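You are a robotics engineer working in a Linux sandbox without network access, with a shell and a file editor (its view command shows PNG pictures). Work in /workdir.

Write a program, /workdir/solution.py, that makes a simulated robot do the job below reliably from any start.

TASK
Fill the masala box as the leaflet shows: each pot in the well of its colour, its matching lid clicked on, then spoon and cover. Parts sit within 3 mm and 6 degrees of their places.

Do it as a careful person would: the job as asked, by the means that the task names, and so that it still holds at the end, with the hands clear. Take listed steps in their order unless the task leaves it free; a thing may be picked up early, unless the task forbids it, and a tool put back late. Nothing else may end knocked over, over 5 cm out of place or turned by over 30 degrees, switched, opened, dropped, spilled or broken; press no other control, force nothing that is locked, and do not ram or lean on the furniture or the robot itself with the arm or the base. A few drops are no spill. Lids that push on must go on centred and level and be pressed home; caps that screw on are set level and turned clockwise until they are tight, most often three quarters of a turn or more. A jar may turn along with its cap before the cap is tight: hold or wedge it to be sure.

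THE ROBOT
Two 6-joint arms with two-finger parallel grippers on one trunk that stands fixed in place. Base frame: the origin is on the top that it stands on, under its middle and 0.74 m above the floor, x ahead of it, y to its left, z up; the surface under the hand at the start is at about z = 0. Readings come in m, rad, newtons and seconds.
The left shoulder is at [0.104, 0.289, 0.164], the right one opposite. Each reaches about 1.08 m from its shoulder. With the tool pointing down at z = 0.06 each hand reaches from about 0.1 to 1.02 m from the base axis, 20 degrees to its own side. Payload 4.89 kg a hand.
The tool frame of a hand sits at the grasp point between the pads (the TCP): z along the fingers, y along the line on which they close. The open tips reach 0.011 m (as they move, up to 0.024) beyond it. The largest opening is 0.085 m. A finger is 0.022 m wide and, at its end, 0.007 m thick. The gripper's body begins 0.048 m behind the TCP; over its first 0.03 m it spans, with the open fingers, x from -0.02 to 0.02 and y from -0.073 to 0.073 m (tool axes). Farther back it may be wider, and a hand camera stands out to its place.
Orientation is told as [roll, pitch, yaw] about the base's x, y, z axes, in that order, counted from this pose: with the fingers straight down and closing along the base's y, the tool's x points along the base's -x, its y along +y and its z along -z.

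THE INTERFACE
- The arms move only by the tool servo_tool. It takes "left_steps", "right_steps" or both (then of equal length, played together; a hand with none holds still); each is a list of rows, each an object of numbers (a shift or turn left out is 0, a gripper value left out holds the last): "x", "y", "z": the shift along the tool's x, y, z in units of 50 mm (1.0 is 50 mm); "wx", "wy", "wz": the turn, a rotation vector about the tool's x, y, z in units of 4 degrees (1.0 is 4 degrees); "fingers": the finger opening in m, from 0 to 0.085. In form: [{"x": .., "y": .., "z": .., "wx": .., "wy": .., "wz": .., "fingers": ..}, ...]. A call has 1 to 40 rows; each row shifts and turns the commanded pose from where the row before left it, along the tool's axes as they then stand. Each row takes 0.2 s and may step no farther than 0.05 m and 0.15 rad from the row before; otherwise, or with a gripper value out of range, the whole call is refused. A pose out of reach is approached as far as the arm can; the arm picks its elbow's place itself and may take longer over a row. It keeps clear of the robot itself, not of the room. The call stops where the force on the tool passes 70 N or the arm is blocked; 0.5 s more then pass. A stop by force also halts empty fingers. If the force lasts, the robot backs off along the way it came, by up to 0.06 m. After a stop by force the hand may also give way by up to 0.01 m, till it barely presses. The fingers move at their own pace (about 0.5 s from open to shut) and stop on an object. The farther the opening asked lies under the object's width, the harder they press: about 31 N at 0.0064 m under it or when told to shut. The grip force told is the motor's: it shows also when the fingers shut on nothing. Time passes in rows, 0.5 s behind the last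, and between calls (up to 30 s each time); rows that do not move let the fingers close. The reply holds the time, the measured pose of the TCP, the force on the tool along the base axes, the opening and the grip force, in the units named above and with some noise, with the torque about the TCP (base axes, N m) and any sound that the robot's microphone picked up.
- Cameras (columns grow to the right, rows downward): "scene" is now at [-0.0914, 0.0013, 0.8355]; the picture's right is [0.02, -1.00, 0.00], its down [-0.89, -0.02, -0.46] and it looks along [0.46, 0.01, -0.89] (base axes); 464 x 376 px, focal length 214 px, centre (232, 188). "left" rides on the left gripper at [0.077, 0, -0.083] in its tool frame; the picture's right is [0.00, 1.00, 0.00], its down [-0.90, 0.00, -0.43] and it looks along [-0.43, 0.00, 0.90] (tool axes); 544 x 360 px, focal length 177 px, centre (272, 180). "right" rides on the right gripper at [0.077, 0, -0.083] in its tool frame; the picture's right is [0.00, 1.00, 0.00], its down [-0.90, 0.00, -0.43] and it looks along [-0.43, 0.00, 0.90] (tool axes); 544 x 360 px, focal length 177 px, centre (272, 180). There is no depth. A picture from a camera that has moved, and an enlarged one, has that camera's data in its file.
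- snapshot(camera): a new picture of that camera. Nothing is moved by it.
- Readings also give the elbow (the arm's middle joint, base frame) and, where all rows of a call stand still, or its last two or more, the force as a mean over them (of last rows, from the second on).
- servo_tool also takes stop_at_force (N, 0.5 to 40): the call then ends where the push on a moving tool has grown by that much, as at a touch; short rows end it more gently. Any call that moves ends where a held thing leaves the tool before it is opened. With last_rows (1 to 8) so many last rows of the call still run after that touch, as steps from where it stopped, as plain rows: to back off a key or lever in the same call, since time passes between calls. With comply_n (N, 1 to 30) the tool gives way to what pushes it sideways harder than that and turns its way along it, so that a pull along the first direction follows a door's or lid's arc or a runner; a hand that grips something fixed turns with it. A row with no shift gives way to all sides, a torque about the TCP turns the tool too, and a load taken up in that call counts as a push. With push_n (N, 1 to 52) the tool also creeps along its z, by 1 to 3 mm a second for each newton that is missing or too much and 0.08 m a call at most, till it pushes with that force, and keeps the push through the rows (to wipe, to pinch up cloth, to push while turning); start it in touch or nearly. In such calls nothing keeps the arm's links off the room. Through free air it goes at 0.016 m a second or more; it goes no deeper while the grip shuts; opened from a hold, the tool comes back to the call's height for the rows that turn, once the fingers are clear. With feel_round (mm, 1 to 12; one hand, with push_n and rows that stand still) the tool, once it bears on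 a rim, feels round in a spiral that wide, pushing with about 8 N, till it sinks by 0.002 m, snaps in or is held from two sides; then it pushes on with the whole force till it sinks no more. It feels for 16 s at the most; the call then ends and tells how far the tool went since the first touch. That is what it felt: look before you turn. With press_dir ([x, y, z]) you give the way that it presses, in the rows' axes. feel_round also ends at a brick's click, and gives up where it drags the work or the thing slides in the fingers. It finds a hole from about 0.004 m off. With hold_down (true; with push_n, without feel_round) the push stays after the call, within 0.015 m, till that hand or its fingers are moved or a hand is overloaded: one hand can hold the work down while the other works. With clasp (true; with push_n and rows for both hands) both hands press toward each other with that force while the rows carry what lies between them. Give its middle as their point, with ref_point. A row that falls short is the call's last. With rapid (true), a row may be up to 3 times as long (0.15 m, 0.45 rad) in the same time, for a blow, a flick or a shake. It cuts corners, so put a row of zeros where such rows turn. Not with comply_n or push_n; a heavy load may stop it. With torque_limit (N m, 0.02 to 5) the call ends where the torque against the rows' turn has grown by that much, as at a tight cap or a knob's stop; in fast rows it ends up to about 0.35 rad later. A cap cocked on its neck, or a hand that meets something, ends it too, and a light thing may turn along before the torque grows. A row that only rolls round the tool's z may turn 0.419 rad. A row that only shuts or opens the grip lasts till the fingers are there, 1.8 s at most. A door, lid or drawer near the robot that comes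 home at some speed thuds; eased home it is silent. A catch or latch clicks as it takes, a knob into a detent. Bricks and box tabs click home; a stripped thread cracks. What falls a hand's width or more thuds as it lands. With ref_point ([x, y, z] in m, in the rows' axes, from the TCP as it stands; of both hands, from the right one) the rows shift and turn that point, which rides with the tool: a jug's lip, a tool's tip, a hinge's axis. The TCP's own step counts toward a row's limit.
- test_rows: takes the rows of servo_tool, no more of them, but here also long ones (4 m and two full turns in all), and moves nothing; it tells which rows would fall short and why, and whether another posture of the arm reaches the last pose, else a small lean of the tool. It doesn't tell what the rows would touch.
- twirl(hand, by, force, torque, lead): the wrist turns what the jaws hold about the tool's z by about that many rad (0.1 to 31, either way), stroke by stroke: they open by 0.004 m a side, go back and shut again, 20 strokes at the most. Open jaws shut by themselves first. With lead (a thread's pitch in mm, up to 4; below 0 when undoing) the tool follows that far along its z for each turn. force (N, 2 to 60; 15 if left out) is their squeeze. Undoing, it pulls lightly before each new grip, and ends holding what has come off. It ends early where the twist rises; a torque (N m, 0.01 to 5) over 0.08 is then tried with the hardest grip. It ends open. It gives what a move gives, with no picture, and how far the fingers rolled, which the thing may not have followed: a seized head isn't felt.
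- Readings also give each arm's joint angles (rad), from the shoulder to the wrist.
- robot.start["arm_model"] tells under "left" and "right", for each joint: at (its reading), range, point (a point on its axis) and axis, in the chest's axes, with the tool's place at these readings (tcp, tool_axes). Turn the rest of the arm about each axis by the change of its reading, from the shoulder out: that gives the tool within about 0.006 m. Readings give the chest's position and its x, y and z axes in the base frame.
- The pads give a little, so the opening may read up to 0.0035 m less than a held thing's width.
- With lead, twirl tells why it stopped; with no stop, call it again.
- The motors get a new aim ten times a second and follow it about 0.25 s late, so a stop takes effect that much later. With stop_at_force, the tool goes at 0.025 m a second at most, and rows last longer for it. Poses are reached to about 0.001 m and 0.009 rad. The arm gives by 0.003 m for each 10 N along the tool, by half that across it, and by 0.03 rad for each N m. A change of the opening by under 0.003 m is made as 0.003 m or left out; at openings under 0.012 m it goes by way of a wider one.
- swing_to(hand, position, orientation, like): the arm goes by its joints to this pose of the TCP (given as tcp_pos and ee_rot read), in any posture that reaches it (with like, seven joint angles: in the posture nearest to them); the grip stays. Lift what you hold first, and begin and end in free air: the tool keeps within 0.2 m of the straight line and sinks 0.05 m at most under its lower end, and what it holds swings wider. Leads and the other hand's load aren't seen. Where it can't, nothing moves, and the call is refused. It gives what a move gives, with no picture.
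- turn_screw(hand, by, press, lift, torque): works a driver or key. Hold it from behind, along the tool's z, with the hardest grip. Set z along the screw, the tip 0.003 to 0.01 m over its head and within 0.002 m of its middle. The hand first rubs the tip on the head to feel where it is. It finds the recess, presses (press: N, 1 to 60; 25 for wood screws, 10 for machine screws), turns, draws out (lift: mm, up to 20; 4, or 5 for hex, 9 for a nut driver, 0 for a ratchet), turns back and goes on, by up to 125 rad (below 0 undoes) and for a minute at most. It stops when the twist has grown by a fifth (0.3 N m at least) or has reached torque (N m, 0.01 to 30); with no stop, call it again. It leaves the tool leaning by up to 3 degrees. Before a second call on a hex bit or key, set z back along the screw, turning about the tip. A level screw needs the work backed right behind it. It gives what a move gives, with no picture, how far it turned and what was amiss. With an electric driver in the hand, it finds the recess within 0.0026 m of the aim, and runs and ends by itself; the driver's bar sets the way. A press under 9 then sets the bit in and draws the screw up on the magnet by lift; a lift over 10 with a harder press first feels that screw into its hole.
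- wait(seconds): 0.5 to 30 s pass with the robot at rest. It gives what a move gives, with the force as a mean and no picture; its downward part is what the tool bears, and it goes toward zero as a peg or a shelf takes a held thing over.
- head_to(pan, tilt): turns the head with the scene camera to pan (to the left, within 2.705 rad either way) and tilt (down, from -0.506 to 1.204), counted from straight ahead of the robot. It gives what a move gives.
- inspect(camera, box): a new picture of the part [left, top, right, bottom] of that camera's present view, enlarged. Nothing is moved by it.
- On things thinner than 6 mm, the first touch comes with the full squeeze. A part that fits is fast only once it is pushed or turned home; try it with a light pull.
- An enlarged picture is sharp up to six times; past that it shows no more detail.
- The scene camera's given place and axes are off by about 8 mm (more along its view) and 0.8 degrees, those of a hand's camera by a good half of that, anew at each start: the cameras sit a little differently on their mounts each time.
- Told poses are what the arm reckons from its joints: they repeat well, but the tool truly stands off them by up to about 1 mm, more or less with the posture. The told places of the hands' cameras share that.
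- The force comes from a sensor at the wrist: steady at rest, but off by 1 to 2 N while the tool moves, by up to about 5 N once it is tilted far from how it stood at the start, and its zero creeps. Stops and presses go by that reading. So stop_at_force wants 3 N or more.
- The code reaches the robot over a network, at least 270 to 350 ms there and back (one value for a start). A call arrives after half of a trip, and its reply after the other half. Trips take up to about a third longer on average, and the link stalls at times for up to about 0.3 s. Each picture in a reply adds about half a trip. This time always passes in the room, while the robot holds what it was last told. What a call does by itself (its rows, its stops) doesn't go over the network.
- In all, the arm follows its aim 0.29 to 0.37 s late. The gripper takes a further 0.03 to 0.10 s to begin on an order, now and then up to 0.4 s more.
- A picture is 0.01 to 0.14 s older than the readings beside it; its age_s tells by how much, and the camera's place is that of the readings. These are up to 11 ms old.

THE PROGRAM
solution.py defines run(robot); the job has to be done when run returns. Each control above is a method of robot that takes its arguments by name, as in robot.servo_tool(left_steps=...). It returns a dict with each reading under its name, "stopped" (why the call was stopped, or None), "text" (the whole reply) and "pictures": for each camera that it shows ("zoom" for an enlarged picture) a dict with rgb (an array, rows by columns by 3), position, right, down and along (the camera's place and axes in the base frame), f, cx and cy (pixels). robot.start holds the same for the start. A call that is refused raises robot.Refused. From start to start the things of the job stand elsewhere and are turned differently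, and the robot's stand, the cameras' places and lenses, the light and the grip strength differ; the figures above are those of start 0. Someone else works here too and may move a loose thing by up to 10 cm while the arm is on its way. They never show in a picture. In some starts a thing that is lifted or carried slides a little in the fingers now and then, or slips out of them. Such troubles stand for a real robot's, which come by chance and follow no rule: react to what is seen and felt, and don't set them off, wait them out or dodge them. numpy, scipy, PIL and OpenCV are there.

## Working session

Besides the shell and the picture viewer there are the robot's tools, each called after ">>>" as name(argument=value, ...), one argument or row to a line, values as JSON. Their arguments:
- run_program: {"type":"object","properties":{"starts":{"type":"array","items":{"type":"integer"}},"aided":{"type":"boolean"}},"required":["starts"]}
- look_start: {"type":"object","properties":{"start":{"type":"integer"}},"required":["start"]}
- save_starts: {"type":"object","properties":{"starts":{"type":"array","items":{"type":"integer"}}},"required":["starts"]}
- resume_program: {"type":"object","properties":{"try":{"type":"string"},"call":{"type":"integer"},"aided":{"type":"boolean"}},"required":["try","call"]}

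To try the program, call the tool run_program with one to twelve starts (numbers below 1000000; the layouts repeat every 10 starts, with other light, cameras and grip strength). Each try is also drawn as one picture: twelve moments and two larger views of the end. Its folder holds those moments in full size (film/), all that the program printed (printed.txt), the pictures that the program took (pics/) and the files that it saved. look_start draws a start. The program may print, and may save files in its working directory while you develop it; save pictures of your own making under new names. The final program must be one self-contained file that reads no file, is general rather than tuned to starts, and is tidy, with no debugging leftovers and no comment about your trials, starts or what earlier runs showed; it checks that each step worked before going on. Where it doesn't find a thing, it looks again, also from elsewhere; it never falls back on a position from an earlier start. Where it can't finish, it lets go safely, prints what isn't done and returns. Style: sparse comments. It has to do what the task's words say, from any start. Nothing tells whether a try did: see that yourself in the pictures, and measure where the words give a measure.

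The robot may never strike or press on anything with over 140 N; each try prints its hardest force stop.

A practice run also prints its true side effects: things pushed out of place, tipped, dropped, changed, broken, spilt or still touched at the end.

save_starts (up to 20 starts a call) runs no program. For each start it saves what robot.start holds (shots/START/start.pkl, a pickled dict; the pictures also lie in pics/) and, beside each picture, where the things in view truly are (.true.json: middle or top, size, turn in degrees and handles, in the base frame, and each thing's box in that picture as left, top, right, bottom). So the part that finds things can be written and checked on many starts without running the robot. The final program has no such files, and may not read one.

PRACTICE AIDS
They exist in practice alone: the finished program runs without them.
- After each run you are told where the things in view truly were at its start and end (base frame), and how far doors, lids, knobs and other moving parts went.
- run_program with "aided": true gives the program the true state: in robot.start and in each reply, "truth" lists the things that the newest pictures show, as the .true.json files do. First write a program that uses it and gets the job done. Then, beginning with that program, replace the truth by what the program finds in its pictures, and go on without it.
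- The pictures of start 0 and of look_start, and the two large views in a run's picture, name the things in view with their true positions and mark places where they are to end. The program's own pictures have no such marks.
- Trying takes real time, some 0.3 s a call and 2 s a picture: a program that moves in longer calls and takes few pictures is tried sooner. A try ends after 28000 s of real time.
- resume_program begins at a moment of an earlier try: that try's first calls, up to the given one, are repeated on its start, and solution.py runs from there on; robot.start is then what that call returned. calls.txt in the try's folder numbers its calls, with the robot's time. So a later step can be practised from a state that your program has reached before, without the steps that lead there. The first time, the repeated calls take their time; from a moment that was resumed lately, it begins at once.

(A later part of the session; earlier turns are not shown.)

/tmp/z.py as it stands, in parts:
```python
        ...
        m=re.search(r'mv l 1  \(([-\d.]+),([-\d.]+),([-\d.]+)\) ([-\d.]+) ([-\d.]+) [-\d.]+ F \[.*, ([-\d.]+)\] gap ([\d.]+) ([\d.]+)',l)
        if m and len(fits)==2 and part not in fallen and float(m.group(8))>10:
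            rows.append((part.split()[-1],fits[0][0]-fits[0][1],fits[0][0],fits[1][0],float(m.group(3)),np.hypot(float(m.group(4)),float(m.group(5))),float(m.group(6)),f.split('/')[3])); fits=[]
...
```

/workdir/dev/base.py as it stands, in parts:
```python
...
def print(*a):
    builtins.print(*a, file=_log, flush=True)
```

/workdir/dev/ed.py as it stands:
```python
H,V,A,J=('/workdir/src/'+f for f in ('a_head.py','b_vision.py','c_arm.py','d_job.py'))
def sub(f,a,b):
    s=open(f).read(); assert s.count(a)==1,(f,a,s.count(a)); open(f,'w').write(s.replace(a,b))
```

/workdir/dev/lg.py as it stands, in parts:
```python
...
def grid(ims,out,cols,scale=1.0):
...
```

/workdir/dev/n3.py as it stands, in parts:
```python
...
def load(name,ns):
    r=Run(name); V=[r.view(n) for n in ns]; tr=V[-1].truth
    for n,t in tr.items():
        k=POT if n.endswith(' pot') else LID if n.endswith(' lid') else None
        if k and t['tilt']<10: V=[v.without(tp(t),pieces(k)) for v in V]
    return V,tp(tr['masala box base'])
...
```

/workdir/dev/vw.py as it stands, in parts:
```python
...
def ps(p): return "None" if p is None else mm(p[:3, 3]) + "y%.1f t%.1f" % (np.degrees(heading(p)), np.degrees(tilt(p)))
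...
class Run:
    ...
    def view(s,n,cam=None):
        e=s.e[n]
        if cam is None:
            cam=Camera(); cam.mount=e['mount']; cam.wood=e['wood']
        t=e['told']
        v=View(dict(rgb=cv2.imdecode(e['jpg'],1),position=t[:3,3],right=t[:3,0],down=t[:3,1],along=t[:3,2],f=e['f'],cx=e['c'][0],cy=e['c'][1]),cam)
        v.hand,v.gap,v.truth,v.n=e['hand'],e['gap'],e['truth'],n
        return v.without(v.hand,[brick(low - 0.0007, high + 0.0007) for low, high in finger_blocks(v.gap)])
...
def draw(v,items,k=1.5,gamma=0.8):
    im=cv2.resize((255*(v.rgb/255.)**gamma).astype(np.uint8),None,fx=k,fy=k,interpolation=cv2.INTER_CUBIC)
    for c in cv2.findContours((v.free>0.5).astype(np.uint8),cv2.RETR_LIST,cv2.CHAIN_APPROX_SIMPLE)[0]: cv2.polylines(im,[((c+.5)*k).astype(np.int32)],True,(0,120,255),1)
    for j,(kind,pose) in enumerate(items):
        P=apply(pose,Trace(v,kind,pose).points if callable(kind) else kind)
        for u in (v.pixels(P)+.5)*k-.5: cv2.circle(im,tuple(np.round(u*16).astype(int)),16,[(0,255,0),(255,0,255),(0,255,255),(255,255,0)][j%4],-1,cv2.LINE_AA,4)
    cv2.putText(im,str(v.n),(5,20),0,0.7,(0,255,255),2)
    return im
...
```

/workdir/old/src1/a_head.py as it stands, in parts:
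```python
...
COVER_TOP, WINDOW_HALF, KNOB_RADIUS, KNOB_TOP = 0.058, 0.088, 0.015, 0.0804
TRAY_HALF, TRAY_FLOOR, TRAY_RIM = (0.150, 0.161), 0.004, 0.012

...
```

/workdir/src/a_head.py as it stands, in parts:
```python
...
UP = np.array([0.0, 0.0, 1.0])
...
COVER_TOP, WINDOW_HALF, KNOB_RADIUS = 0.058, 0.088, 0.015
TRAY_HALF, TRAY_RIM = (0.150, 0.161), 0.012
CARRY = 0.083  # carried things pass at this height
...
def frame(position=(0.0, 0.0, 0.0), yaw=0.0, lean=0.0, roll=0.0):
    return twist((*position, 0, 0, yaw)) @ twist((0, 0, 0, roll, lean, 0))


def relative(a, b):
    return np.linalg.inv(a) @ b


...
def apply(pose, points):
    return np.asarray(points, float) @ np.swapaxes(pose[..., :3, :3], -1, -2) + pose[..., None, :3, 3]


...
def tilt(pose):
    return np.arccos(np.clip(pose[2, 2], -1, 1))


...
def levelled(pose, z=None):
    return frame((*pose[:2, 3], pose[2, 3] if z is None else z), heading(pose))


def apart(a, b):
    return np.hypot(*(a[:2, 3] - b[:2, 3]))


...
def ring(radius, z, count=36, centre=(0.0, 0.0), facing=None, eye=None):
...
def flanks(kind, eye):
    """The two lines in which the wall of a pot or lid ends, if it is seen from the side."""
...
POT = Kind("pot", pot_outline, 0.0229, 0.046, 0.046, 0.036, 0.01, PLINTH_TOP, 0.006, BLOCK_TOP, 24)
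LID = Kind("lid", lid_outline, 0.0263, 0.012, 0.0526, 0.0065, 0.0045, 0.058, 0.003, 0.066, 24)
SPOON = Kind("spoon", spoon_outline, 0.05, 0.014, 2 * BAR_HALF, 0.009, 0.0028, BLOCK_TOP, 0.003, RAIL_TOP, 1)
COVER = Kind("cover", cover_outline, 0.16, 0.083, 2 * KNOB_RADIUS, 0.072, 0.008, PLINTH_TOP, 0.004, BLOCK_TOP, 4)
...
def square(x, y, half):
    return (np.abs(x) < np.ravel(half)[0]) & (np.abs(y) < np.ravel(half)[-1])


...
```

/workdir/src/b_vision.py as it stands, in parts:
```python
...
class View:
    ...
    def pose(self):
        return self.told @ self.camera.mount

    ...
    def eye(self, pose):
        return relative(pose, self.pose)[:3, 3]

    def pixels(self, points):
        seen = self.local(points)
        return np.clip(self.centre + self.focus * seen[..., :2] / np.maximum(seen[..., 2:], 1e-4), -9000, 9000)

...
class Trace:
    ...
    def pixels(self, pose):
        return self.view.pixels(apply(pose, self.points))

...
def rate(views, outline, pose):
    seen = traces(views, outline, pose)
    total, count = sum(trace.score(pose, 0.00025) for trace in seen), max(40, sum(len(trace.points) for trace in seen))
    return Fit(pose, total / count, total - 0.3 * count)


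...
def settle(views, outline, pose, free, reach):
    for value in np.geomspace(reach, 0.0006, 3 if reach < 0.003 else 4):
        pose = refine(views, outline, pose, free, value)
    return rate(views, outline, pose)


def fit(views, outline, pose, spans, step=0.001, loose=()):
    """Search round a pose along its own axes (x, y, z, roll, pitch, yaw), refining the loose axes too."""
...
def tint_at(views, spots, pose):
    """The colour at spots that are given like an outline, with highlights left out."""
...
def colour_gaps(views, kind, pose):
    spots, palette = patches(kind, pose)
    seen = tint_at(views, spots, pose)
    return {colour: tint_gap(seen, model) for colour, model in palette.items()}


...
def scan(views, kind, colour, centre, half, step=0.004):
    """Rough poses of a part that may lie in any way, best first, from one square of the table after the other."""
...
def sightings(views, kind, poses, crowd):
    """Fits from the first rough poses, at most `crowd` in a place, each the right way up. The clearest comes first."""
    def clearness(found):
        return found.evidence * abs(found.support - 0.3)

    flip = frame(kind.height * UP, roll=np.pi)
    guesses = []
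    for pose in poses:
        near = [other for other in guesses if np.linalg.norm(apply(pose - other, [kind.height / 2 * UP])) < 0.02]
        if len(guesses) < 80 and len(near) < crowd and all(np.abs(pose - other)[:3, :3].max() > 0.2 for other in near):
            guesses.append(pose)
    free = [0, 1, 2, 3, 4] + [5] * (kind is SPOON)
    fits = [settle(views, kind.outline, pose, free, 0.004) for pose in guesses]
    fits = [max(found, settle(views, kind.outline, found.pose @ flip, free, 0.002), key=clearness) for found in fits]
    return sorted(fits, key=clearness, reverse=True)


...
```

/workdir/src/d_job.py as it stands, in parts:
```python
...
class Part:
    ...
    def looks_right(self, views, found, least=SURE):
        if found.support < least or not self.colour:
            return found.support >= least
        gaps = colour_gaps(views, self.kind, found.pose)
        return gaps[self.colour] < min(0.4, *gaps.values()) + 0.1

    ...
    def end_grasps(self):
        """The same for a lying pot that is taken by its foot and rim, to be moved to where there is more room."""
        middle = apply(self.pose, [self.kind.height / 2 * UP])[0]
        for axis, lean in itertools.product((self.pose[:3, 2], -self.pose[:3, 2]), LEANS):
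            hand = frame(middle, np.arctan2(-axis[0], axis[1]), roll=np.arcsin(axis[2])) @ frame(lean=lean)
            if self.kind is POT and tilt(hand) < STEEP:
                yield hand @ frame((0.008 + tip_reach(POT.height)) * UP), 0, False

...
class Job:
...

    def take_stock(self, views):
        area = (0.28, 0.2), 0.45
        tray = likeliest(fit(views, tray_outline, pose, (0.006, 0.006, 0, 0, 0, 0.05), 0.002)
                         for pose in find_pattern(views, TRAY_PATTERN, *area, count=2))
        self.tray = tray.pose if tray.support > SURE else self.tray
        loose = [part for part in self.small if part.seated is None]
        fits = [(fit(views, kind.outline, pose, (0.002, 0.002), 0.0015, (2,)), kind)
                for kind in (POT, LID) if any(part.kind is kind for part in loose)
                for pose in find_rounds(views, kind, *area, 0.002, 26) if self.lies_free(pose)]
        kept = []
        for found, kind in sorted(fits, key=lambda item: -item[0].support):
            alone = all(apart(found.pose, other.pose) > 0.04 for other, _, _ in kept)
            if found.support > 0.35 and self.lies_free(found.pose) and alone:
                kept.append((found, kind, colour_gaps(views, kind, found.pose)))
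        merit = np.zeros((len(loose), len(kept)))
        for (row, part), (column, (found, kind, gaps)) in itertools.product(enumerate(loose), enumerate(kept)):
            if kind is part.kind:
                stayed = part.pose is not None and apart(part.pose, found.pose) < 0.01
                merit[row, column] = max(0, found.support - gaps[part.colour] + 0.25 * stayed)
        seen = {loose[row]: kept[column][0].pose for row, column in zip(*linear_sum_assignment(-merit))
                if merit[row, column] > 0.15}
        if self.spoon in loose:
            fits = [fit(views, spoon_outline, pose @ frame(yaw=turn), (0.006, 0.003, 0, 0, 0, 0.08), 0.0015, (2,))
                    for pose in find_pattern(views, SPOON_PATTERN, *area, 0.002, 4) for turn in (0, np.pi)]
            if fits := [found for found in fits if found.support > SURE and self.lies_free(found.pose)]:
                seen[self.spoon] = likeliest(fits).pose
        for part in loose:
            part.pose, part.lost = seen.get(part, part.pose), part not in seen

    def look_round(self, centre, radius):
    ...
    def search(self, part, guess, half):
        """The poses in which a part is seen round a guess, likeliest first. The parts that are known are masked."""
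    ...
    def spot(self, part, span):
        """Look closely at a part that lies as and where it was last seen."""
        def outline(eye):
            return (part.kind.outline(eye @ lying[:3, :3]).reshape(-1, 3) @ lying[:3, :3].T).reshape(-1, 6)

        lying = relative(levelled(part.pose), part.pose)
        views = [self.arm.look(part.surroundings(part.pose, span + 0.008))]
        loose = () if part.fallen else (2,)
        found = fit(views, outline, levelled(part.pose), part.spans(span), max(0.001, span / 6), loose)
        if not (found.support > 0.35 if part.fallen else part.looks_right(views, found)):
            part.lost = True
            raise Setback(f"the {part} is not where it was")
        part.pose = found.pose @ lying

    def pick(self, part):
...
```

View /workdir/v/a.png

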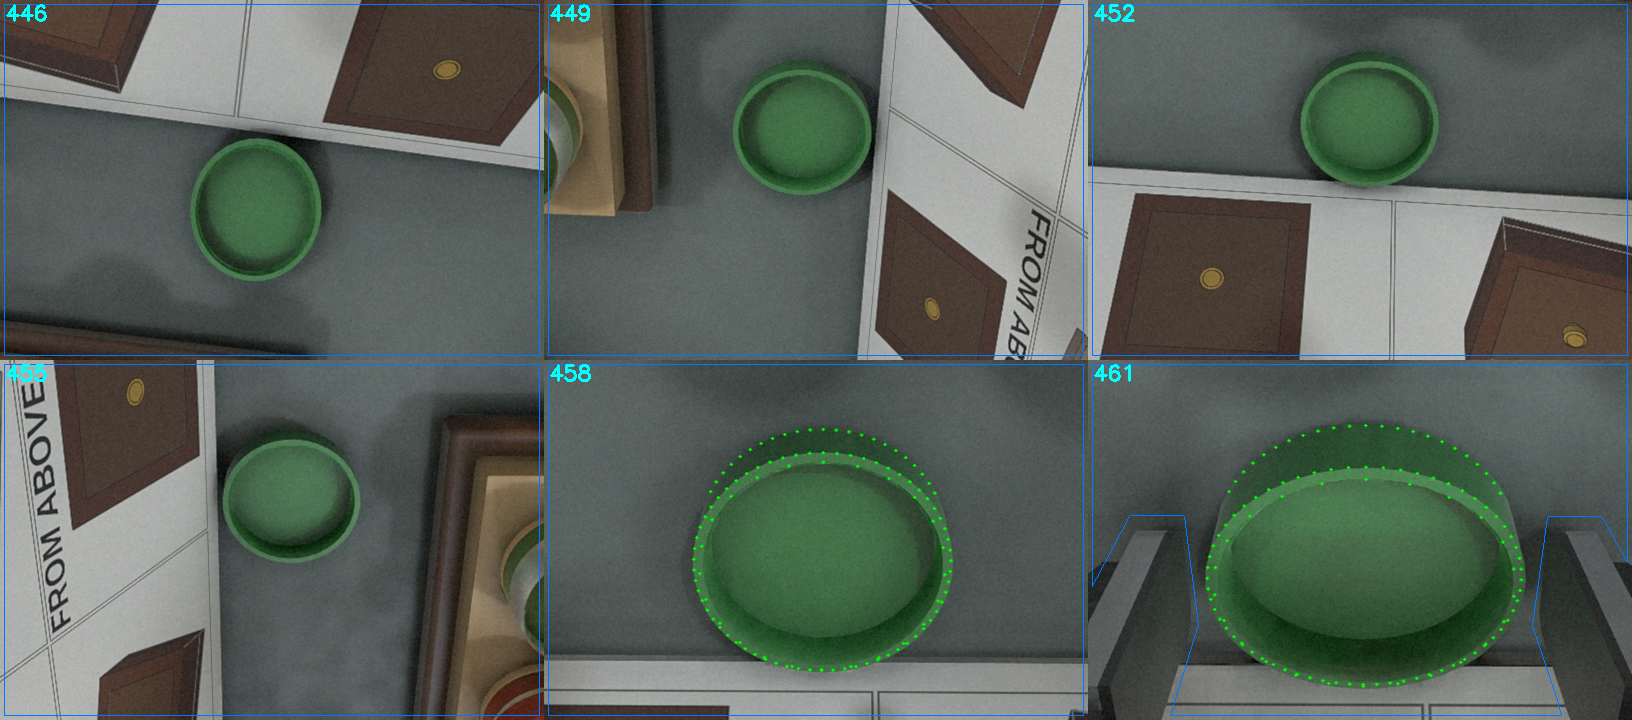

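```bash
cd /workdir; sed -i 's/if m and len(fits)==2 and part not in fallen/if m and part and len(fits)==2 and part not in fallen/' /tmp/z.py; python3 /tmp/z.py; ls dev; cat dev/vw.py; sed -n 1,60p dev/rec.py 2>/dev/null
```

```text
lid tray 286
   survey [-0.5  2.9  3.7  4.1  4.5  4.7  4.8]
   far [0.  2.3 2.8 3.2 3.7 4.1 4.3]
   near [2.6 3.  3.5 3.8 4.1 4.4 4.7]
   hand z upright 133 [24.6 24.7 25.1 25.6 26.1 26.8 27.6]
   Fz [0.4 1.2 4.3 8.7]
lid table 39
   survey [-2.6 -2.4 -1.7 -0.3  0.5  4.   4.3]
   far [-5.  -5.  -4.5 -0.9 -0.4 -0.3 -0.2]
   near [-3.5 -3.4 -3.  -0.8 -0.2  0.6  1.8]
   Fz [ 1.5  8.2  9.5 10.4]
spoon tray 51
   survey [ 2.7  2.8  3.3  3.8  4.6 38.  38. ]
   far [ 3.5  3.6  3.7  4.1  4.7 39.5 39.9]
   near [ 3.5  3.6  3.8  4.   4.9 39.4 39.7]
   hand z upright 4 [34.3 36.3 50.3 68.  69.6 70.6 70.7]
   Fz [0.3 1.1 1.5 1.5]
pot tray 339
   survey [-1.5  1.   2.   2.5  3.   3.5  5. ]
   far [3.2 3.3 3.5 3.7 3.9 4.3 4.4]
   near [2.8 3.  3.2 3.4 3.6 3.7 3.9]
   hand z upright 339 [50.3 50.7 51.1 51.5 52.  52.5 53. ]
   Fz [0.5 3.1 3.6 4.2]
pot table 1
   survey [-1.4 -1.4 -1.4 -1.4 -1.4 -1.4 -1.4]
   far [-1.4 -1.4 -1.4 -1.4 -1.4 -1.4 -1.4]
   near [-2.2 -2.2 -2.2 -2.2 -2.2 -2.2 -2.2]
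   hand z upright 1 [47.3 47.3 47.3 47.3 47.3 47.3 47.3]
   Fz [0.6 0.6 0.6 0.6]
base.py
bias.py
bias2.py
c1.py
chk.py
d_all.py
d_cramp.py
d_ends.py
d_lids.py
d_mix.py
d_pots.py
d_spoon.py
d_spots.py
d_stop.py
dd.py
drop.py
e1.py
e2.py
e3.py
e4.py
e5.py
e6.py
e7.py
e8.py
ed.py
ends.py
geo.py
geo2.py
lg.py
m1.py
m2.py
m3.py
m4.py
m5.py
m6.py
m7.py
m8.py
met.py
mk.sh
n1.py
n2.py
n3.py
n4.py
n5.py
n6.py
n7.py
n8.py
n9.py
scan.pkl
show.sh
sp.sh
sum.sh
t1.py
t10.py
t11.py
t12.py
t13.py
t14.py
t15.py
t16.py
t2.log
t2.py
t3.py
t4.py
t5.py
t6.py
t7.py
t8.py
t9.py
true.pkl
vw.py
wrap.py
x1.py
x2.py
x3.py
import sys,time,pickle,glob
from lg import grid
exec(''.join(open('/workdir/src/'+f).read() for f in ('a_head.py','b_vision.py','c_arm.py','d_job.py')))
np.set_printoptions(precision=2,suppress=True,linewidth=200)
def mm(v): return "(" + ",".join("%.1f" % (x * 1e3) for x in np.ravel(v)) + ")"
def ps(p): return "None" if p is None else mm(p[:3, 3]) + "y%.1f t%.1f" % (np.degrees(heading(p)), np.degrees(tilt(p)))
def tp(t): return frame((*t['centre'][:2],t['foot_top_z'][0]),np.radians(t['yaw']))
class Run:
    def __init__(s,name):
        d=pickle.load(open(f'/workdir/runs/{name}/views.pkl','rb')); s.e={e['n']:e for e in d['views']}; s.fits=d['fits']
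    def view(s,n,cam=None):
        e=s.e[n]
        if cam is None:
            cam=Camera(); cam.mount=e['mount']; cam.wood=e['wood']
        t=e['told']
        v=View(dict(rgb=cv2.imdecode(e['jpg'],1),position=t[:3,3],right=t[:3,0],down=t[:3,1],along=t[:3,2],f=e['f'],cx=e['c'][0],cy=e['c'][1]),cam)
        v.hand,v.gap,v.truth,v.n=e['hand'],e['gap'],e['truth'],n
        return v.without(v.hand,[brick(low - 0.0007, high + 0.0007) for low, high in finger_blocks(v.gap)])
    def of(s,n): return [f for f in s.fits if f['n']==n]
def draw(v,items,k=1.5,gamma=0.8):
    im=cv2.resize((255*(v.rgb/255.)**gamma).astype(np.uint8),None,fx=k,fy=k,interpolation=cv2.INTER_CUBIC)
    for c in cv2.findContours((v.free>0.5).astype(np.uint8),cv2.RETR_LIST,cv2.CHAIN_APPROX_SIMPLE)[0]: cv2.polylines(im,[((c+.5)*k).astype(np.int32)],True,(0,120,255),1)
    for j,(kind,pose) in enumerate(items):
        P=apply(pose,Trace(v,kind,pose).points if callable(kind) else kind)
        for u in (v.pixels(P)+.5)*k-.5: cv2.circle(im,tuple(np.round(u*16).astype(int)),16,[(0,255,0),(255,0,255),(0,255,255),(255,255,0)][j%4],-1,cv2.LINE_AA,4)
    cv2.putText(im,str(v.n),(5,20),0,0.7,(0,255,255),2)
    return im
if __name__=='__main__':
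    cols=int(sys.argv[1]); k=float(sys.argv[2]); ims=[]
    for a in sys.argv[3:]:
        if 'start' in a: r=Run(a); continue
        n=int(a); v=r.view(n); F=r.of(n)
        if F: v.free=np.unpackbits(F[-1]['free'])[:v.free.size].reshape(v.free.shape).astype(np.float32)
        ims.append(draw(v,[(f['points'],f['pose']) for f in F],k))
    grid(ims,'a.png',cols)
```

```bash
cd /workdir; cat >> /tmp/z.py <<'EOF'
print()
for r in rows:
    if r[0]=='lid' and (r[2]<-1.6 or r[6]>3.5): print(r[7],np.round(r[1:7],2))
EOF
python3 /tmp/z.py | sed -n '/^$/,$p'; cat > dev/y1.py <<'EOF'
from vw import *
r=Run('037_start217'); V=[r.view(n) for n in (446,449,452,455)]
up=frame((0.4948,-0.1464,0)); dn=up@frame(LID.height*UP,roll=np.pi)
for p in (up,dn):
    f=settle(V,lid_outline,p,[0,1,2,3,4],0.002); print(ps(f.pose),'%.2f %.0f'%f[1:], f.evidence*abs(f.support-.3), {k:round(float(v),2) for k,v in colour_gaps(V,LID,f.pose).items()})
    for v in V: print('   ',np.round(rate([v],lid_outline,f.pose)[1:],2), v.eye(f.pose))
grid([draw(v,[(lid_outline,f.pose)],1.0) for v in V],'a.png',2)
EOF
cd dev; python3 y1.py
```

```text
021_start2 [-1.7  -5.   -2.5  23.2   0.58  8.9 ]
022_start18 [ 4.1  3.4  4.  25.6  0.   3.9]
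022_start5 [-0.8  -4.7  -3.   23.5   0.58  7.5 ]
026_start201 [-1.7  -4.3  -3.3  23.1   0.58  6.4 ]
026_start202 [-2.   -4.2  -2.8  23.1   0.57  9.2 ]
026_start203 [ 4.4   0.2   2.7  26.8   0.46  6.5 ]
026_start206 [-0.5  -3.9  -2.7  23.3   0.58  7.3 ]
026_start208 [-0.8  -4.7  -2.3  23.2   0.58  8.2 ]
026_start209 [ 4.4   1.6   3.9  26.9   0.33  4.8 ]
026_start213 [-0.6  -5.   -2.6  23.8   0.58  7.7 ]
026_start213 [ 3.9  -0.5   1.8  27.7   0.45  7.  ]
029_start201 [-2.   -4.3  -3.3  23.2   0.58  6.4 ]
029_start206 [ 4.5   0.5   3.7  26.7   0.33  6.7 ]
030_start201 [-0.1  -3.9  -2.8  23.2   0.58  6.2 ]
031_start201 [ 0.1  -4.1  -3.4  23.4   0.58  6.9 ]
032_start201 [-0.1  -4.4  -2.8  23.4   0.58  5.1 ]
032_start204 [ 4.1   0.1   3.   27.1   0.45  7.4 ]
034_start202 [-2.6  -4.5  -3.4  23.2   0.58  8.3 ]
034_start205 [-1.7  -4.9  -2.6  23.7   0.58  7.4 ]
034_start209 [ 4.    0.    2.8  27.1   0.46  6.4 ]
037_start210 [ 4.3  -0.6  -0.9  27.2   0.58  7.2 ]
037_start211 [3.00e+00 2.90e+00 3.70e+00 2.76e+01 1.00e-02 8.70e+00]
037_start211 [-0.3  -4.4  -3.3  23.4   0.57  7.7 ]
037_start212 [ 4.   3.1  3.8 26.7  0.   3.8]
037_start212 [-2.4  -4.1  -3.5  23.2   0.58  4.7 ]
037_start215 [-1.2  -4.6  -2.6  23.1   0.58 10.4 ]
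037_start217 [ 3.5  3.   3.6 26.1  0.   4.1]
(494.9,-146.0,-0.9)y-0.0 t2.3 0.56 109 27.939392274454764 {'yellow': 0.88, 'red': 1.68, 'green': 0.05, 'brown': 0.87, 'black': 0.67, 'white': 0.71, 'pink': 1.12}
    [ 0.56 22.59] [0.02 0.02 0.3 ]
    [ 0.54 26.5 ] [0.01 0.14 0.3 ]
    [ 0.62 35.65] [-0.12 -0.01  0.31]
    [ 0.51 23.97] [ 0.02 -0.14  0.31]
(495.2,-146.7,10.8)y79.4 t176.2 0.46 99 15.588538529038026 {'yellow': 0.88, 'red': 1.68, 'green': 0.05, 'brown': 0.87, 'black': 0.67, 'white': 0.71, 'pink': 1.12}
    [ 0.45 22.82] [-0.   -0.03 -0.29]
    [ 0.42 19.03] [-0.02 -0.15 -0.28]
    [ 0.51 32.43] [-0.15 -0.   -0.29]
    [ 0.46 24.51] [-0.01  0.13 -0.3 ]
```

```bash
cd /workdir/dev; cat > y2.py <<'EOF'
from vw import *
import re,os
# recorded close lid searches with truth
cases=[]
for f in sorted(glob.glob('/workdir/runs/0[23]*_start*/dev.txt')):
    for l in open(f):
        m=re.search(r'SEARCH \d+s (\w+) lid \(.*?\) 0 views \[([\d, ]+)\].* true \(([-\d.]+),([-\d.]+),([-\d.]+)\) f(-?\d+) y(-?\d+) t(\d+)',l)
        if m and os.path.exists(f.replace('dev.txt','views.pkl')): cases.append((f.split('/')[3],m.group(1),[int(x) for x in m.group(2).split(',')],np.array([float(m.group(k)) for k in (3,4,5)])/1e3,int(m.group(8))))
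out=[]; last=None
for name,c,ns,mid,t in cases:
    if name!=last: r=Run(name); last=name
    if not all(n in r.e for n in ns): continue
    out.append((name,c,[r.e[n] for n in ns],mid,t))
pickle.dump(out,open('/tmp/lids.pkl','wb'))
print([(o[0][:3]+o[0][9:],o[1],o[4]) for o in out])
EOF
python3 y2.py
cat > y3.py <<'EOF'
from vw import *
import collections
res=collections.defaultdict(list)
for name in ['037_start%d'%s for s in (210,211,212,215)]+['026_start%d'%s for s in (201,203,206,209,213)]:
    r=Run(name)
    for f in r.fits:
        if f['kind']=='outline' and len(f['args'])==3 and f['args'][2]==(2,) and f['q']>0.42 and f['pose'][2,3]<0.01:
            top=f['points'][:,2].max(); kind=COVER if top>0.055 else POT if top>0.03 else SPOON if np.abs(f['points'][:,0]).max()>0.04 else LID
            v=r.view(f['n']); floor=0.004*(f['guess'][0,3]>0.15 and kind is not COVER and f['guess'][2,3]>-0.0006+0.0015*(kind is not POT))
            g=fit([v],kind.outline,levelled(f['guess'],floor),f['args'][0],f['args'][1])
            res[kind.name,'lean' if tilt(v.hand)>0.3 else 'up'].append((f['q'],g.support,1e3*apart(g.pose,f['pose'])))
for k,v in sorted(res.items()):
    v=np.array(v); print(k,len(v),'loose',np.percentile(v[:,0],[0,10,50]),'fixed',np.percentile(v[:,1],[0,10,50]),'xy',np.percentile(v[:,2],[50,90,100]))
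EOF
python3 y3.py
```

```text
[('0212', 'yellow', 0), ('0212', 'red', 180), ('0212', 'green', 16), ('02211', 'yellow', 6), ('02214', 'brown', 18), ('02216', 'red', 12), ('02216', 'white', 0), ('02218', 'red', 14), ('0225', 'black', 0), ('0225', 'white', 28), ('0227', 'black', 0), ('0227', 'white', 11), ('0240', 'brown', 0), ('0240', 'brown', 0), ('0240', 'brown', 0), ('0240', 'brown', 0), ('0240', 'brown', 0), ('0240', 'brown', 0), ('0240', 'brown', 0), ('0240', 'brown', 0), ('0240', 'brown', 0), ('0240', 'brown', 0), ('0240', 'brown', 0), ('0240', 'brown', 0), ('0243', 'brown', 0), ('0243', 'brown', 0), ('0243', 'brown', 0), ('0243', 'brown', 0), ('0243', 'brown', 0), ('0243', 'brown', 0), ('0243', 'brown', 0), ('0243', 'brown', 0), ('0247', 'brown', 0), ('0247', 'brown', 0), ('0247', 'brown', 0), ('0247', 'brown', 0), ('02525', 'brown', 0), ('02525', 'brown', 0), ('02525', 'brown', 0), ('02525', 'brown', 0), ('02525', 'brown', 0), ('02525', 'brown', 0), ('02525', 'brown', 0), ('028200', 'brown', 0), ('034202', 'yellow', 17), ('034202', 'white', 180), ('034205', 'brown', 0), ('034205', 'black', 0), ('034208', 'black', 0), ('034208', 'pink', 0), ('034209', 'green', 0), ('037210', 'brown', 180), ('037211', 'brown', 180), ('037211', 'white', 0), ('037212', 'red', 180), ('037212', 'brown', 0), ('037214', 'white', 10), ('037215', 'red', 0), ('037215', 'green', 20), ('037217', 'green', 180)]
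('cover', 'up') 16 loose [0.56 0.58 0.62] fixed [0.56 0.58 0.62] xy [0.03 0.05 0.12]
('lid', 'lean') 37 loose [0.5  0.55 0.66] fixed [0.41 0.5  0.72] xy [0.18 0.96 1.07]
('lid', 'up') 90 loose [0.59 0.64 0.74] fixed [0.59 0.64 0.75] xy [0.18 0.34 0.47]
('pot', 'up') 131 loose [0.46 0.69 0.74] fixed [0.56 0.68 0.73] xy [0.25 0.55 4.07]
('spoon', 'lean') 12 loose [0.65 0.67 0.72] fixed [0.65 0.67 0.72] xy [0.08 0.19 0.37]
('spoon', 'up') 4 loose [0.7  0.7  0.73] fixed [0.7  0.7  0.72] xy [0.05 0.12 0.14]
```

```bash
cd /workdir/dev; cat > y4.py <<'EOF'
from vw import *
C=pickle.load(open('/tmp/lids.pkl','rb'))
def views(es):
    r=Run.__new__(Run); r.e={e['n']:e for e in es}; return [r.view(e['n']) for e in es]
ims=[]
if __name__=='__main__':
  for name,c,es,mid,t in C:
    if t==180:
        V=views(es); dn=frame(mid+0.006*UP,roll=np.pi)
        f=fit(V,lid_outline,dn,(0.003,0.003),0.001,(2,)); v=V[1]
        im=draw(v,[(lid_outline,f.pose)],2.0); u=(v.pixels(mid[None])[0]*2).astype(int); a=np.pad(im,((200,200),(200,200),(0,0)))[u[1]+20:u[1]+380,u[0]+20:u[0]+380]; ims.append(a)
        # support against radius and depth
        print(name,c,ps(f.pose),'%.2f'%f.support)
        for z,facing,rs in ((0,None,np.arange(0.0225,0.0271,0.0005)),):
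            print('  rim  ',[round(rate(V,lambda e:ring(x,z,48),f.pose).support,2) for x in rs])
        print('  floor',[round(rate(V,lambda e:ring(0.0235,z,48,facing=-1,eye=e),f.pose).support,2) for z in np.arange(0.006,0.0131,0.001)])
  grid(ims,'a.png',3)
EOF
python3 y4.py | sed 's/np.float[0-9]*//g; s/[()]//g'
```

```text
021_start2 red 420.0,-29.9,12.7y0.0 t180.0 0.70
  rim   [0.35, 0.41, 0.61, 0.74, 0.75, 0.4, 0.59, 0.8, 0.79, 0.62]
  floor [0.46, 0.47, 0.52, 0.65, 0.67, 0.61, 0.49, 0.47]
034_start202 white 219.0,44.7,12.8y0.0 t180.0 0.71
  rim   [0.38, 0.42, 0.62, 0.69, 0.61, 0.33, 0.66, 0.87, 0.87, 0.7]
  floor [0.49, 0.45, 0.4, 0.45, 0.48, 0.45, 0.42, 0.42]
037_start210 brown 297.7,193.4,16.9y0.0 t180.0 0.67
  rim   [0.28, 0.34, 0.57, 0.73, 0.72, 0.42, 0.52, 0.72, 0.66, 0.34]
  floor [0.38, 0.36, 0.41, 0.6, 0.63, 0.53, 0.37, 0.37]
037_start211 brown 252.7,-53.9,55.8y0.0 t180.0 0.58
  rim   [0.33, 0.41, 0.62, 0.74, 0.69, 0.37, 0.41, 0.63, 0.56, 0.32]
  floor [0.37, 0.32, 0.37, 0.6, 0.62, 0.52, 0.42, 0.42]
037_start212 red 406.7,51.7,12.8y0.0 t180.0 0.73
  rim   [0.39, 0.52, 0.67, 0.76, 0.72, 0.51, 0.6, 0.79, 0.81, 0.71]
  floor [0.49, 0.48, 0.53, 0.63, 0.66, 0.6, 0.51, 0.48]
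037_start217 green 493.1,-145.9,12.5y0.0 t180.0 0.61
  rim   [0.3, 0.32, 0.55, 0.73, 0.68, 0.35, 0.45, 0.73, 0.72, 0.47]
  floor [0.32, 0.32, 0.35, 0.47, 0.49, 0.44, 0.37, 0.36]
```

View /workdir/v/a.png

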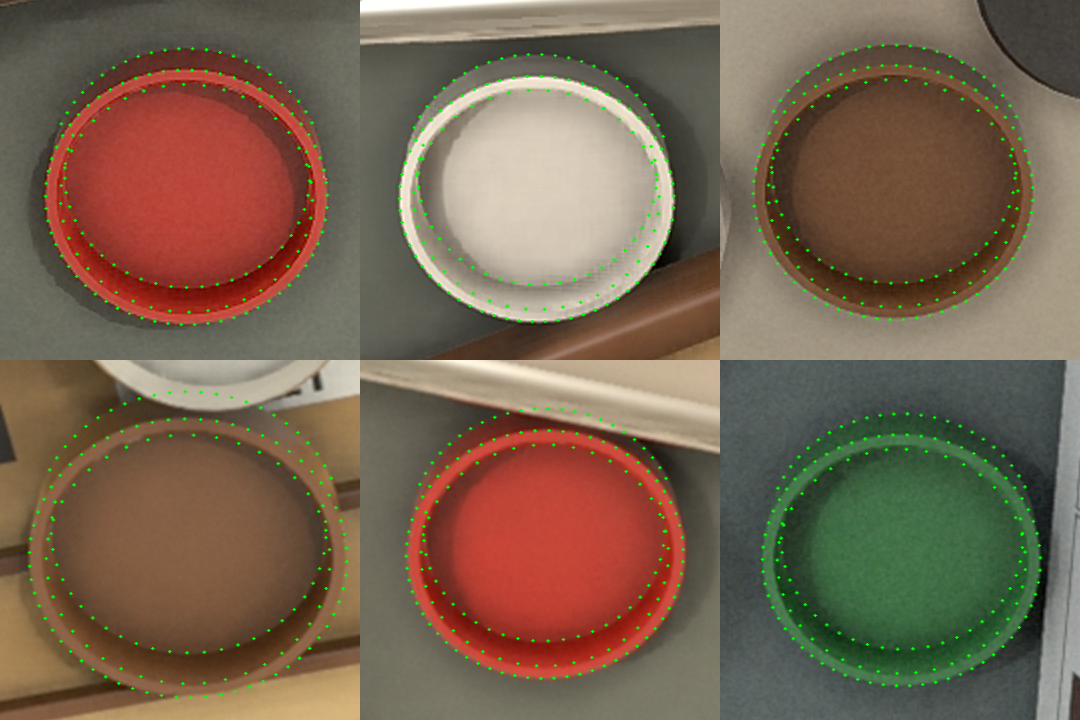

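```bash
cd /workdir/dev; cat > y5.py <<'EOF'
from y4 import *
import vw
from multiprocessing import Pool
def mk(rin,rf,zf):
    def lid_outline(eye):
        if eye[2] > LID.height + 0.01:
            rings = [(LID.radius, 0.0107, 64, None), (0.025, LID.height, 24, None), (LID.radius, 0, 64, 1)]
        elif eye[2] < -0.01:
            rings = [(LID.radius, 0, 64, None), (rin, 0, 40, None), (rf, zf, 48, -1), (LID.radius, 0.011, 64, 1)]
        else:
            rings = [(LID.radius, z, 64, 1) for z in (0, LID.height)]
        return np.vstack([ring(radius, z, count, facing=facing, eye=eye) for radius, z, count, facing in rings] + flanks(LID, eye))
    return lid_outline
flip=frame(LID.height*UP,roll=np.pi); cl=lambda f:f.evidence*abs(f.support-.3); free=[0,1,2,3,4]
VAR={'old':(mk(.0235,.0235,.01),.002),'new':(mk(.0242,.0242,.01),.002),'new4':(mk(.0242,.0242,.01),.004),'new105':(mk(.0242,.0242,.0105),.003)}
def one(case):
    name,c,es,mid,t=case; V=views(es); rng=np.random.default_rng(1); out={}
    starts=[frame(mid-0.006*UP+rng.normal(0,0.002,3)) for _ in range(4)]
    for k,(o,reach) in VAR.items():
        m=[]
        for s in starts:
            a=settle(V,o,s,free,0.004); b=settle(V,o,a.pose@flip,free,reach); m.append(cl(b)/max(cl(a),1e-3))
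        out[k]=m
    return name,c,t,out
if __name__=='__main__':
    seen=set(); D=[]
    for c in C:
        if (c[4]==180 or c[4]<7) and (c[0],c[1]) not in seen: seen.add((c[0],c[1])); D.append(c)
    R=Pool(2).map(one,D)
    for k in VAR:
        print(k,'flipped (min,max):',[(round(min(r[3][k]),1),round(max(r[3][k]),1)) for r in R if r[2]==180],'upright max:',np.sort([max(r[3][k]) for r in R if r[2]!=180])[-5:])
EOF
OMP_NUM_THREADS=1 python3 y5.py | sed 's/np.float[0-9]*//g'
```

```text
old flipped (min,max): [((1.6), (1.7)), ((1.0), (1.0)), ((1.2), (2.0)), ((2.8), (3.5)), ((1.4), (1.9)), ((1.0), (2.7))] upright max: [0.32 0.33 0.33 0.35 0.36]
new flipped (min,max): [((1.8), (1.9)), ((0.9), (0.9)), ((1.4), (2.4)), ((3.6), (4.5)), ((1.5), (2.0)), ((0.8), (3.2))] upright max: [0.45 0.46 0.47 0.47 0.5 ]
new4 flipped (min,max): [((1.8), (1.9)), ((0.9), (0.9)), ((1.4), (2.4)), ((3.6), (4.5)), ((1.5), (2.0)), ((0.7), (3.2))] upright max: [0.45 0.46 0.46 0.47 0.5 ]
new105 flipped (min,max): [((1.9), (2.0)), ((1.0), (1.0)), ((1.5), (2.5)), ((3.7), (4.6)), ((1.6), (2.1)), ((0.7), (3.4))] upright max: [0.45 0.46 0.46 0.46 0.49]
```

```bash
cd /workdir/dev; cat > y6.py <<'EOF'
from y5 import *
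def one(case):
    name,c,es,mid,t=case; V=views(es); out={}
    g=frame(mid-0.006*UP+(0.004,-0.003,0))
    P=[g,*scan(V,LID,c,g[:2,3],0)[:3000]]
    guesses=[]
    for pose in P:
        near=[o for o in guesses if np.linalg.norm(apply(pose-o,[0.006*UP]))<0.02]
        if len(guesses)<80 and len(near)<20 and all(np.abs(pose-o)[:3,:3].max()>0.2 for o in near): guesses.append(pose)
    for k in ('old','new'):
        o=VAR[k][0]; A=[settle(V,o,p,free,0.004) for p in guesses]; F=A+[settle(V,o,a.pose@flip,free,0.002) for a in A]
        up=max((f for f in F if tilt(f.pose)<2),key=cl); dn=max((f for f in F if tilt(f.pose)>=2),key=cl); w=dn if t>90 else up
        out[k]=(cl(dn)/cl(up),np.degrees(tilt(w.pose))-t,1e3*np.linalg.norm(apply(w.pose,[0.006*UP])[0]-mid))
    return name,c,t,out
if __name__=='__main__':
    seen=set(); D=[]
    for c in C:
        if (c[0],c[1]) not in seen and (c[1]!='brown' or c[4] or c[0][:3]>'027'): seen.add((c[0],c[1])); D.append(c)
    for n,c,t,o in sorted(Pool(2).map(one,D),key=lambda r:r[2]): print(n[:3]+n[9:],c,t,*['%s %.2f dt%.0f e%.1f |'%(k,*v) for k,v in o.items()])
EOF
time OMP_NUM_THREADS=1 python3 y6.py
```

```text
0212 yellow 0 old 0.33 dt0 e1.6 | new 0.46 dt0 e1.6 |
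02216 white 0 old 0.21 dt0 e1.2 | new 0.36 dt0 e1.2 |
0225 black 0 old 0.24 dt0 e1.3 | new 0.37 dt0 e1.3 |
0227 black 0 old 0.29 dt0 e0.9 | new 0.43 dt0 e0.9 |
028200 brown 0 old 0.23 dt0 e1.3 | new 0.38 dt0 e1.3 |
034205 brown 0 old 0.27 dt0 e1.2 | new 0.42 dt0 e1.2 |
034205 black 0 old 0.33 dt0 e0.7 | new 0.45 dt0 e0.7 |
034208 black 0 old 0.34 dt0 e1.9 | new 0.48 dt0 e1.9 |
034208 pink 0 old 1.00 dt0 e5.0 | new 1.00 dt0 e5.0 |
034209 green 0 old 0.24 dt5 e2.2 | new 0.32 dt5 e2.2 |
037211 white 0 old 0.25 dt0 e1.8 | new 0.41 dt0 e1.8 |
037212 brown 0 old 0.37 dt5 e0.7 | new 0.55 dt5 e0.7 |
037215 red 0 old 0.33 dt0 e1.4 | new 0.48 dt0 e1.4 |
02211 yellow 6 old 0.29 dt0 e0.8 | new 0.45 dt0 e0.8 |
037214 white 10 old 0.10 dt-0 e3.0 | new 0.21 dt-0 e3.0 |
0227 white 11 old 0.22 dt1 e1.0 | new 0.39 dt1 e1.0 |
02216 red 12 old 0.37 dt0 e1.4 | new 0.53 dt0 e1.4 |
02218 red 14 old 0.24 dt1 e2.1 | new 0.38 dt1 e2.1 |
0212 green 16 old 0.22 dt-0 e1.0 | new 0.36 dt-0 e1.0 |
034202 yellow 17 old 0.46 dt0 e1.5 | new 0.61 dt0 e1.5 |
02214 brown 18 old 0.31 dt0 e2.1 | new 0.36 dt0 e2.1 |
037215 green 20 old 0.17 dt1 e1.8 | new 0.32 dt1 e1.8 |
0225 white 28 old 0.23 dt0 e1.0 | new 0.30 dt0 e1.0 |
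0212 red 180 old 1.39 dt-0 e1.7 | new 1.83 dt-0 e1.5 |
034202 white 180 old 1.02 dt-0 e1.9 | new 0.94 dt-0 e1.8 |
037210 brown 180 old 1.19 dt-0 e1.7 | new 1.41 dt-0 e1.6 |
037211 brown 180 old 1.13 dt-5 e1.5 | new 3.06 dt-1 e1.5 |
037212 red 180 old 1.35 dt-0 e1.1 | new 1.43 dt-0 e0.8 |
037217 green 180 old 0.49 dt-11 e5.3 | new 0.48 dt-9 e4.6 |
real	3m23.263s
user	6m13.865s
sys	0m3.232s
```

```bash
cd /workdir/dev; cat > y7.py <<'EOF'
from y5 import *
def one(case):
    name,c,es,mid,t=case; V=views(es); out={}
    g=frame(mid-0.006*UP+(0.004,-0.003,0))
    S=[f for f in sightings(V,LID,[g,*scan(V,LID,c,g[:2,3],0)[:3000]],20) if Part(LID,c).looks_right(V,f)]
    if not S: return name,c,t,{}
    for k in ('old','new'):
        o=VAR[k][0]; t0=time.time()
        F=[fit(V,o,S[0].pose@w,(0.002,0.002,0.003,0.07,0.07)) for w in (np.eye(4),flip)]
        up,dn=sorted(F,key=lambda f:tilt(f.pose)); w=dn if t>90 else up
        def shade(pose):
            wall=tint_at(V,lambda e:ring(0.0242,0.005,48,facing=-1,eye=e),pose); mid_=tint_at(V,lambda e:ring(0.012,0.01,24),pose); return mid_[0]-wall[0]
        out[k]=(cl(dn)/cl(up),np.degrees(tilt(w.pose))-t,1e3*np.linalg.norm(apply(w.pose,[0.006*UP])[0]-mid),shade(dn.pose),time.time()-t0)
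    return name,c,t,out
if __name__=='__main__':
    seen=set(); D=[]
    for c in C:
        if (c[0],c[1]) not in seen and (c[1]!='brown' or c[4] or c[0][:3]>'027'): seen.add((c[0],c[1])); D.append(c)
    for n,c,t,o in sorted(Pool(2).map(one,D),key=lambda r:r[2]): print(n[:3]+n[9:],c,t,*['%s %.2f dt%.0f e%.1f sh%.2f %.0fs|'%(k,*v) for k,v in o.items()])
EOF
time OMP_NUM_THREADS=1 python3 y7.py
```

```text
0212 yellow 0 old 0.31 dt0 e1.6 sh-0.04 0s| new 0.46 dt0 e1.6 sh-0.04 0s|
02216 white 0 old 0.20 dt0 e1.2 sh0.02 0s| new 0.36 dt0 e1.2 sh0.02 0s|
0225 black 0 old 0.24 dt0 e1.3 sh-0.00 0s| new 0.38 dt0 e1.3 sh0.00 0s|
0227 black 0 old 0.29 dt0 e0.9 sh-0.05 0s| new 0.43 dt0 e0.9 sh-0.05 0s|
028200 brown 0 old 0.23 dt0 e1.4 sh-0.01 0s| new 0.38 dt0 e1.4 sh-0.01 0s|
034205 brown 0 old 0.27 dt0 e1.2 sh-0.04 0s| new 0.41 dt0 e1.2 sh-0.05 0s|
034205 black 0 old 0.32 dt0 e0.7 sh-0.04 0s| new 0.44 dt0 e0.7 sh-0.04 0s|
034208 black 0 old 0.34 dt1 e1.9 sh-0.03 0s| new 0.48 dt1 e1.9 sh-0.03 0s|
034208 pink 0
034209 green 0 old 0.19 dt1 e1.9 sh0.02 0s| new 0.30 dt1 e1.9 sh-0.01 0s|
037211 white 0 old 0.25 dt0 e1.8 sh0.02 0s| new 0.41 dt0 e1.8 sh0.02 0s|
037212 brown 0 old 0.36 dt5 e0.7 sh-0.01 0s| new 0.58 dt5 e0.7 sh-0.02 0s|
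037215 red 0 old 0.32 dt0 e1.4 sh-0.05 0s| new 0.48 dt0 e1.4 sh-0.05 0s|
02211 yellow 6 old 0.28 dt0 e0.8 sh-0.06 0s| new 0.43 dt0 e0.8 sh-0.05 0s|
037214 white 10 old 0.10 dt-0 e3.1 sh-0.01 0s| new 0.21 dt-0 e3.1 sh-0.01 0s|
0227 white 11 old 0.21 dt1 e1.0 sh-0.01 0s| new 0.38 dt1 e1.0 sh-0.01 0s|
02216 red 12 old 0.36 dt0 e1.4 sh-0.03 0s| new 0.52 dt0 e1.4 sh-0.03 0s|
02218 red 14 old 0.24 dt0 e2.0 sh-0.01 0s| new 0.38 dt0 e2.0 sh-0.01 0s|
0212 green 16 old 0.22 dt-0 e1.0 sh-0.03 0s| new 0.35 dt-0 e1.0 sh-0.03 0s|
034202 yellow 17 old 0.46 dt0 e1.5 sh-0.14 0s| new 0.62 dt0 e1.5 sh-0.14 0s|
02214 brown 18 old 0.30 dt0 e2.1 sh-0.07 0s| new 0.36 dt0 e2.1 sh-0.08 0s|
037215 green 20 old 0.17 dt1 e1.8 sh0.07 0s| new 0.30 dt1 e1.8 sh0.06 0s|
0225 white 28 old 0.23 dt0 e1.0 sh-0.05 0s| new 0.29 dt0 e1.0 sh-0.05 0s|
0212 red 180 old 1.39 dt-0 e1.7 sh0.75 0s| new 1.59 dt-0 e1.5 sh0.76 0s|
034202 white 180 old 1.02 dt-0 e1.9 sh0.29 0s| new 0.93 dt-0 e1.8 sh0.31 0s|
037210 brown 180 old 1.19 dt-0 e1.7 sh0.75 0s| new 1.40 dt-0 e1.6 sh0.80 0s|
037211 brown 180 old 1.63 dt-0 e1.5 sh0.71 0s| new 2.00 dt-0 e1.3 sh0.73 0s|
037212 red 180 old 1.35 dt-0 e1.0 sh0.75 0s| new 1.44 dt-0 e0.8 sh0.79 0s|
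037217 green 180 old 1.22 dt-0 e1.9 sh0.60 0s| new 1.44 dt-0 e1.9 sh0.61 0s|
real	2m1.698s
user	3m42.377s
sys	0m3.440s
```

```bash
cd /workdir; cp -r src old/src10; cat > /tmp/e.py <<'EOF'
from ed import *
sub(V, """    def clearness(found):
        return found.evidence * abs(found.support - 0.3)

    flip = frame(kind.height * UP, roll=np.pi)
    guesses = []
""", """    def clearness(found):
        hollow = kind is LID and tilt(found.pose) > 2  # an upturned lid shows the edges of an upright one too
        return found.evidence * abs(found.support - 0.3) * (1.45 if hollow else 1)

    def turned_over(found):
        pose = found.pose @ frame(kind.height * UP, roll=np.pi)
        if kind is LID:
            return fit(views, kind.outline, pose, (0.002, 0.002, 0.003, 0.07, 0.07))
        return settle(views, kind.outline, pose, free, 0.002)

    free, guesses = [0, 1, 2, 3, 4] + [5] * (kind is SPOON), []
""")
sub(V, """    free = [0, 1, 2, 3, 4] + [5] * (kind is SPOON)
    fits = [settle(views, kind.outline, pose, free, 0.004) for pose in guesses]
    fits = [max(found, settle(views, kind.outline, found.pose @ flip, free, 0.002), key=clearness) for found in fits]
    return sorted(fits, key=clearness, reverse=True)
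""", """    fits = [settle(views, kind.outline, pose, free, 0.004) for pose in guesses]
    return sorted((max(found, turned_over(found), key=clearness) for found in fits), key=clearness, reverse=True)
""")
sub(H, "TRAY_HALF, TRAY_RIM = (0.150, 0.161), 0.012", "TRAY_HALF, TRAY_FLOOR, TRAY_RIM = (0.150, 0.161), 0.004, 0.012")
sub(J, """            hand = frame(middle, np.arctan2(-axis[0], axis[1]), roll=np.arcsin(axis[2])) @ frame(lean=lean)
""", """            yaw, roll = np.arctan2(-axis[0], axis[1]), np.arctan2(axis[2], np.hypot(*axis[:2]))
            hand = frame(middle, yaw, roll=roll) @ frame(lean=lean)
""")
sub(J, """    def take_stock(self, views):
""", """    def grounded(self, pose):
        on_tray = self.tray is None or square(*relative(self.tray, pose)[:2, 3], TRAY_HALF)
        return levelled(pose, TRAY_FLOOR * on_tray)

    def take_stock(self, views):
""")
sub(J, """            part.pose, part.lost = seen.get(part, part.pose), part not in seen
""", """            part.lost = part not in seen
            part.pose = part.pose if part.lost else self.grounded(seen[part])
""")
sub(J, '''        """Look closely at a part that lies as and where it was last seen."""
''', '''        """Look closely at a part that lies as and where it was last seen. One view tells its height poorly."""
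''')
sub(J, """        part.pose = found.pose @ lying
""", """        part.pose = levelled(found.pose, part.pose[2, 3]) @ lying
""")
EOF
cd dev; PYTHONPATH=. python3 /tmp/e.py; cat > y8.py <<'EOF'
from y5 import *
def one(case):
    name,c,es,mid,t=case; V=views(es); g=frame(mid-0.006*UP+(0.004,-0.003,0)); t0=time.time()
    S=[f for f in sightings(V,LID,[g,*scan(V,LID,c,g[:2,3],0)[:3000]],20) if f.evidence>30 and Part(LID,c).looks_right(V,f)]
    return name[:3]+name[9:],c,t,(round(np.degrees(tilt(S[0].pose))-t),round(1e3*np.linalg.norm(apply(S[0].pose,[0.006*UP])[0]-mid),1),round(time.time()-t0)) if S else None
seen=set(); D=[]
for c in C:
    if (c[0],c[1]) not in seen and (c[1]!='brown' or c[4] or c[0][:3]>'027'): seen.add((c[0],c[1])); D.append(c)
print(*sorted(Pool(2).map(one,D),key=lambda r:r[2]))
EOF
time OMP_NUM_THREADS=1 python3 y8.py | sed "s/np.float64//g; s/[',]//g"; grep -n "pink lid" ../runs/034_start208/dev.txt | grep -E "SEARCH|DROP" | cut -c1-170
```

```text
(0212 yellow 0 (0 (1.6) 19)) (02216 white 0 (0 (1.2) 20)) (0225 black 0 (0 (1.3) 20)) (0227 black 0 (0 (0.9) 22)) (028200 brown 0 (0 (1.3) 20)) (034205 brown 0 (0 (1.2) 22)) (034205 black 0 (0 (0.7) 23)) (034208 black 0 (0 (1.9) 23)) (034208 pink 0 None) (034209 green 0 (1 (2.0) 22)) (037211 white 0 (0 (1.8) 24)) (037212 brown 0 (0 (1.0) 21)) (037215 red 0 (0 (1.4) 19)) (02211 yellow 6 (0 (0.8) 19)) (037214 white 10 (0 (3.1) 20)) (0227 white 11 (1 (1.0) 22)) (02216 red 12 (0 (1.4) 18)) (02218 red 14 (1 (1.9) 20)) (0212 green 16 (0 (1.0) 19)) (034202 yellow 17 (0 (1.6) 19)) (02214 brown 18 (0 (2.1) 20)) (037215 green 20 (1 (1.8) 21)) (0225 white 28 (0 (1.0) 21)) (0212 red 180 (0 (1.7) 17)) (034202 white 180 (0 (1.9) 22)) (037210 brown 180 (0 (1.7) 23)) (037211 brown 180 (0 (1.5) 22)) (037212 red 180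 (0 (1.1) 18)) (037217 green 180 (0 (1.9) 18))
843:[525 1150s] DROPPED pink lid at (370.4,107.6,103.2)
881:[557 1206s]  SEARCH 6s pink lid (356.5,177.4) 0 views [548, 551, 554, 557] 14 (356.4,177.2,9.8)t0 (356.4,177.2,9.8)t0 true (318.0,329.0,10.0) f4 y90 t0
real	5m8.254s
user	9m27.667s
sys	0m4.671s
```

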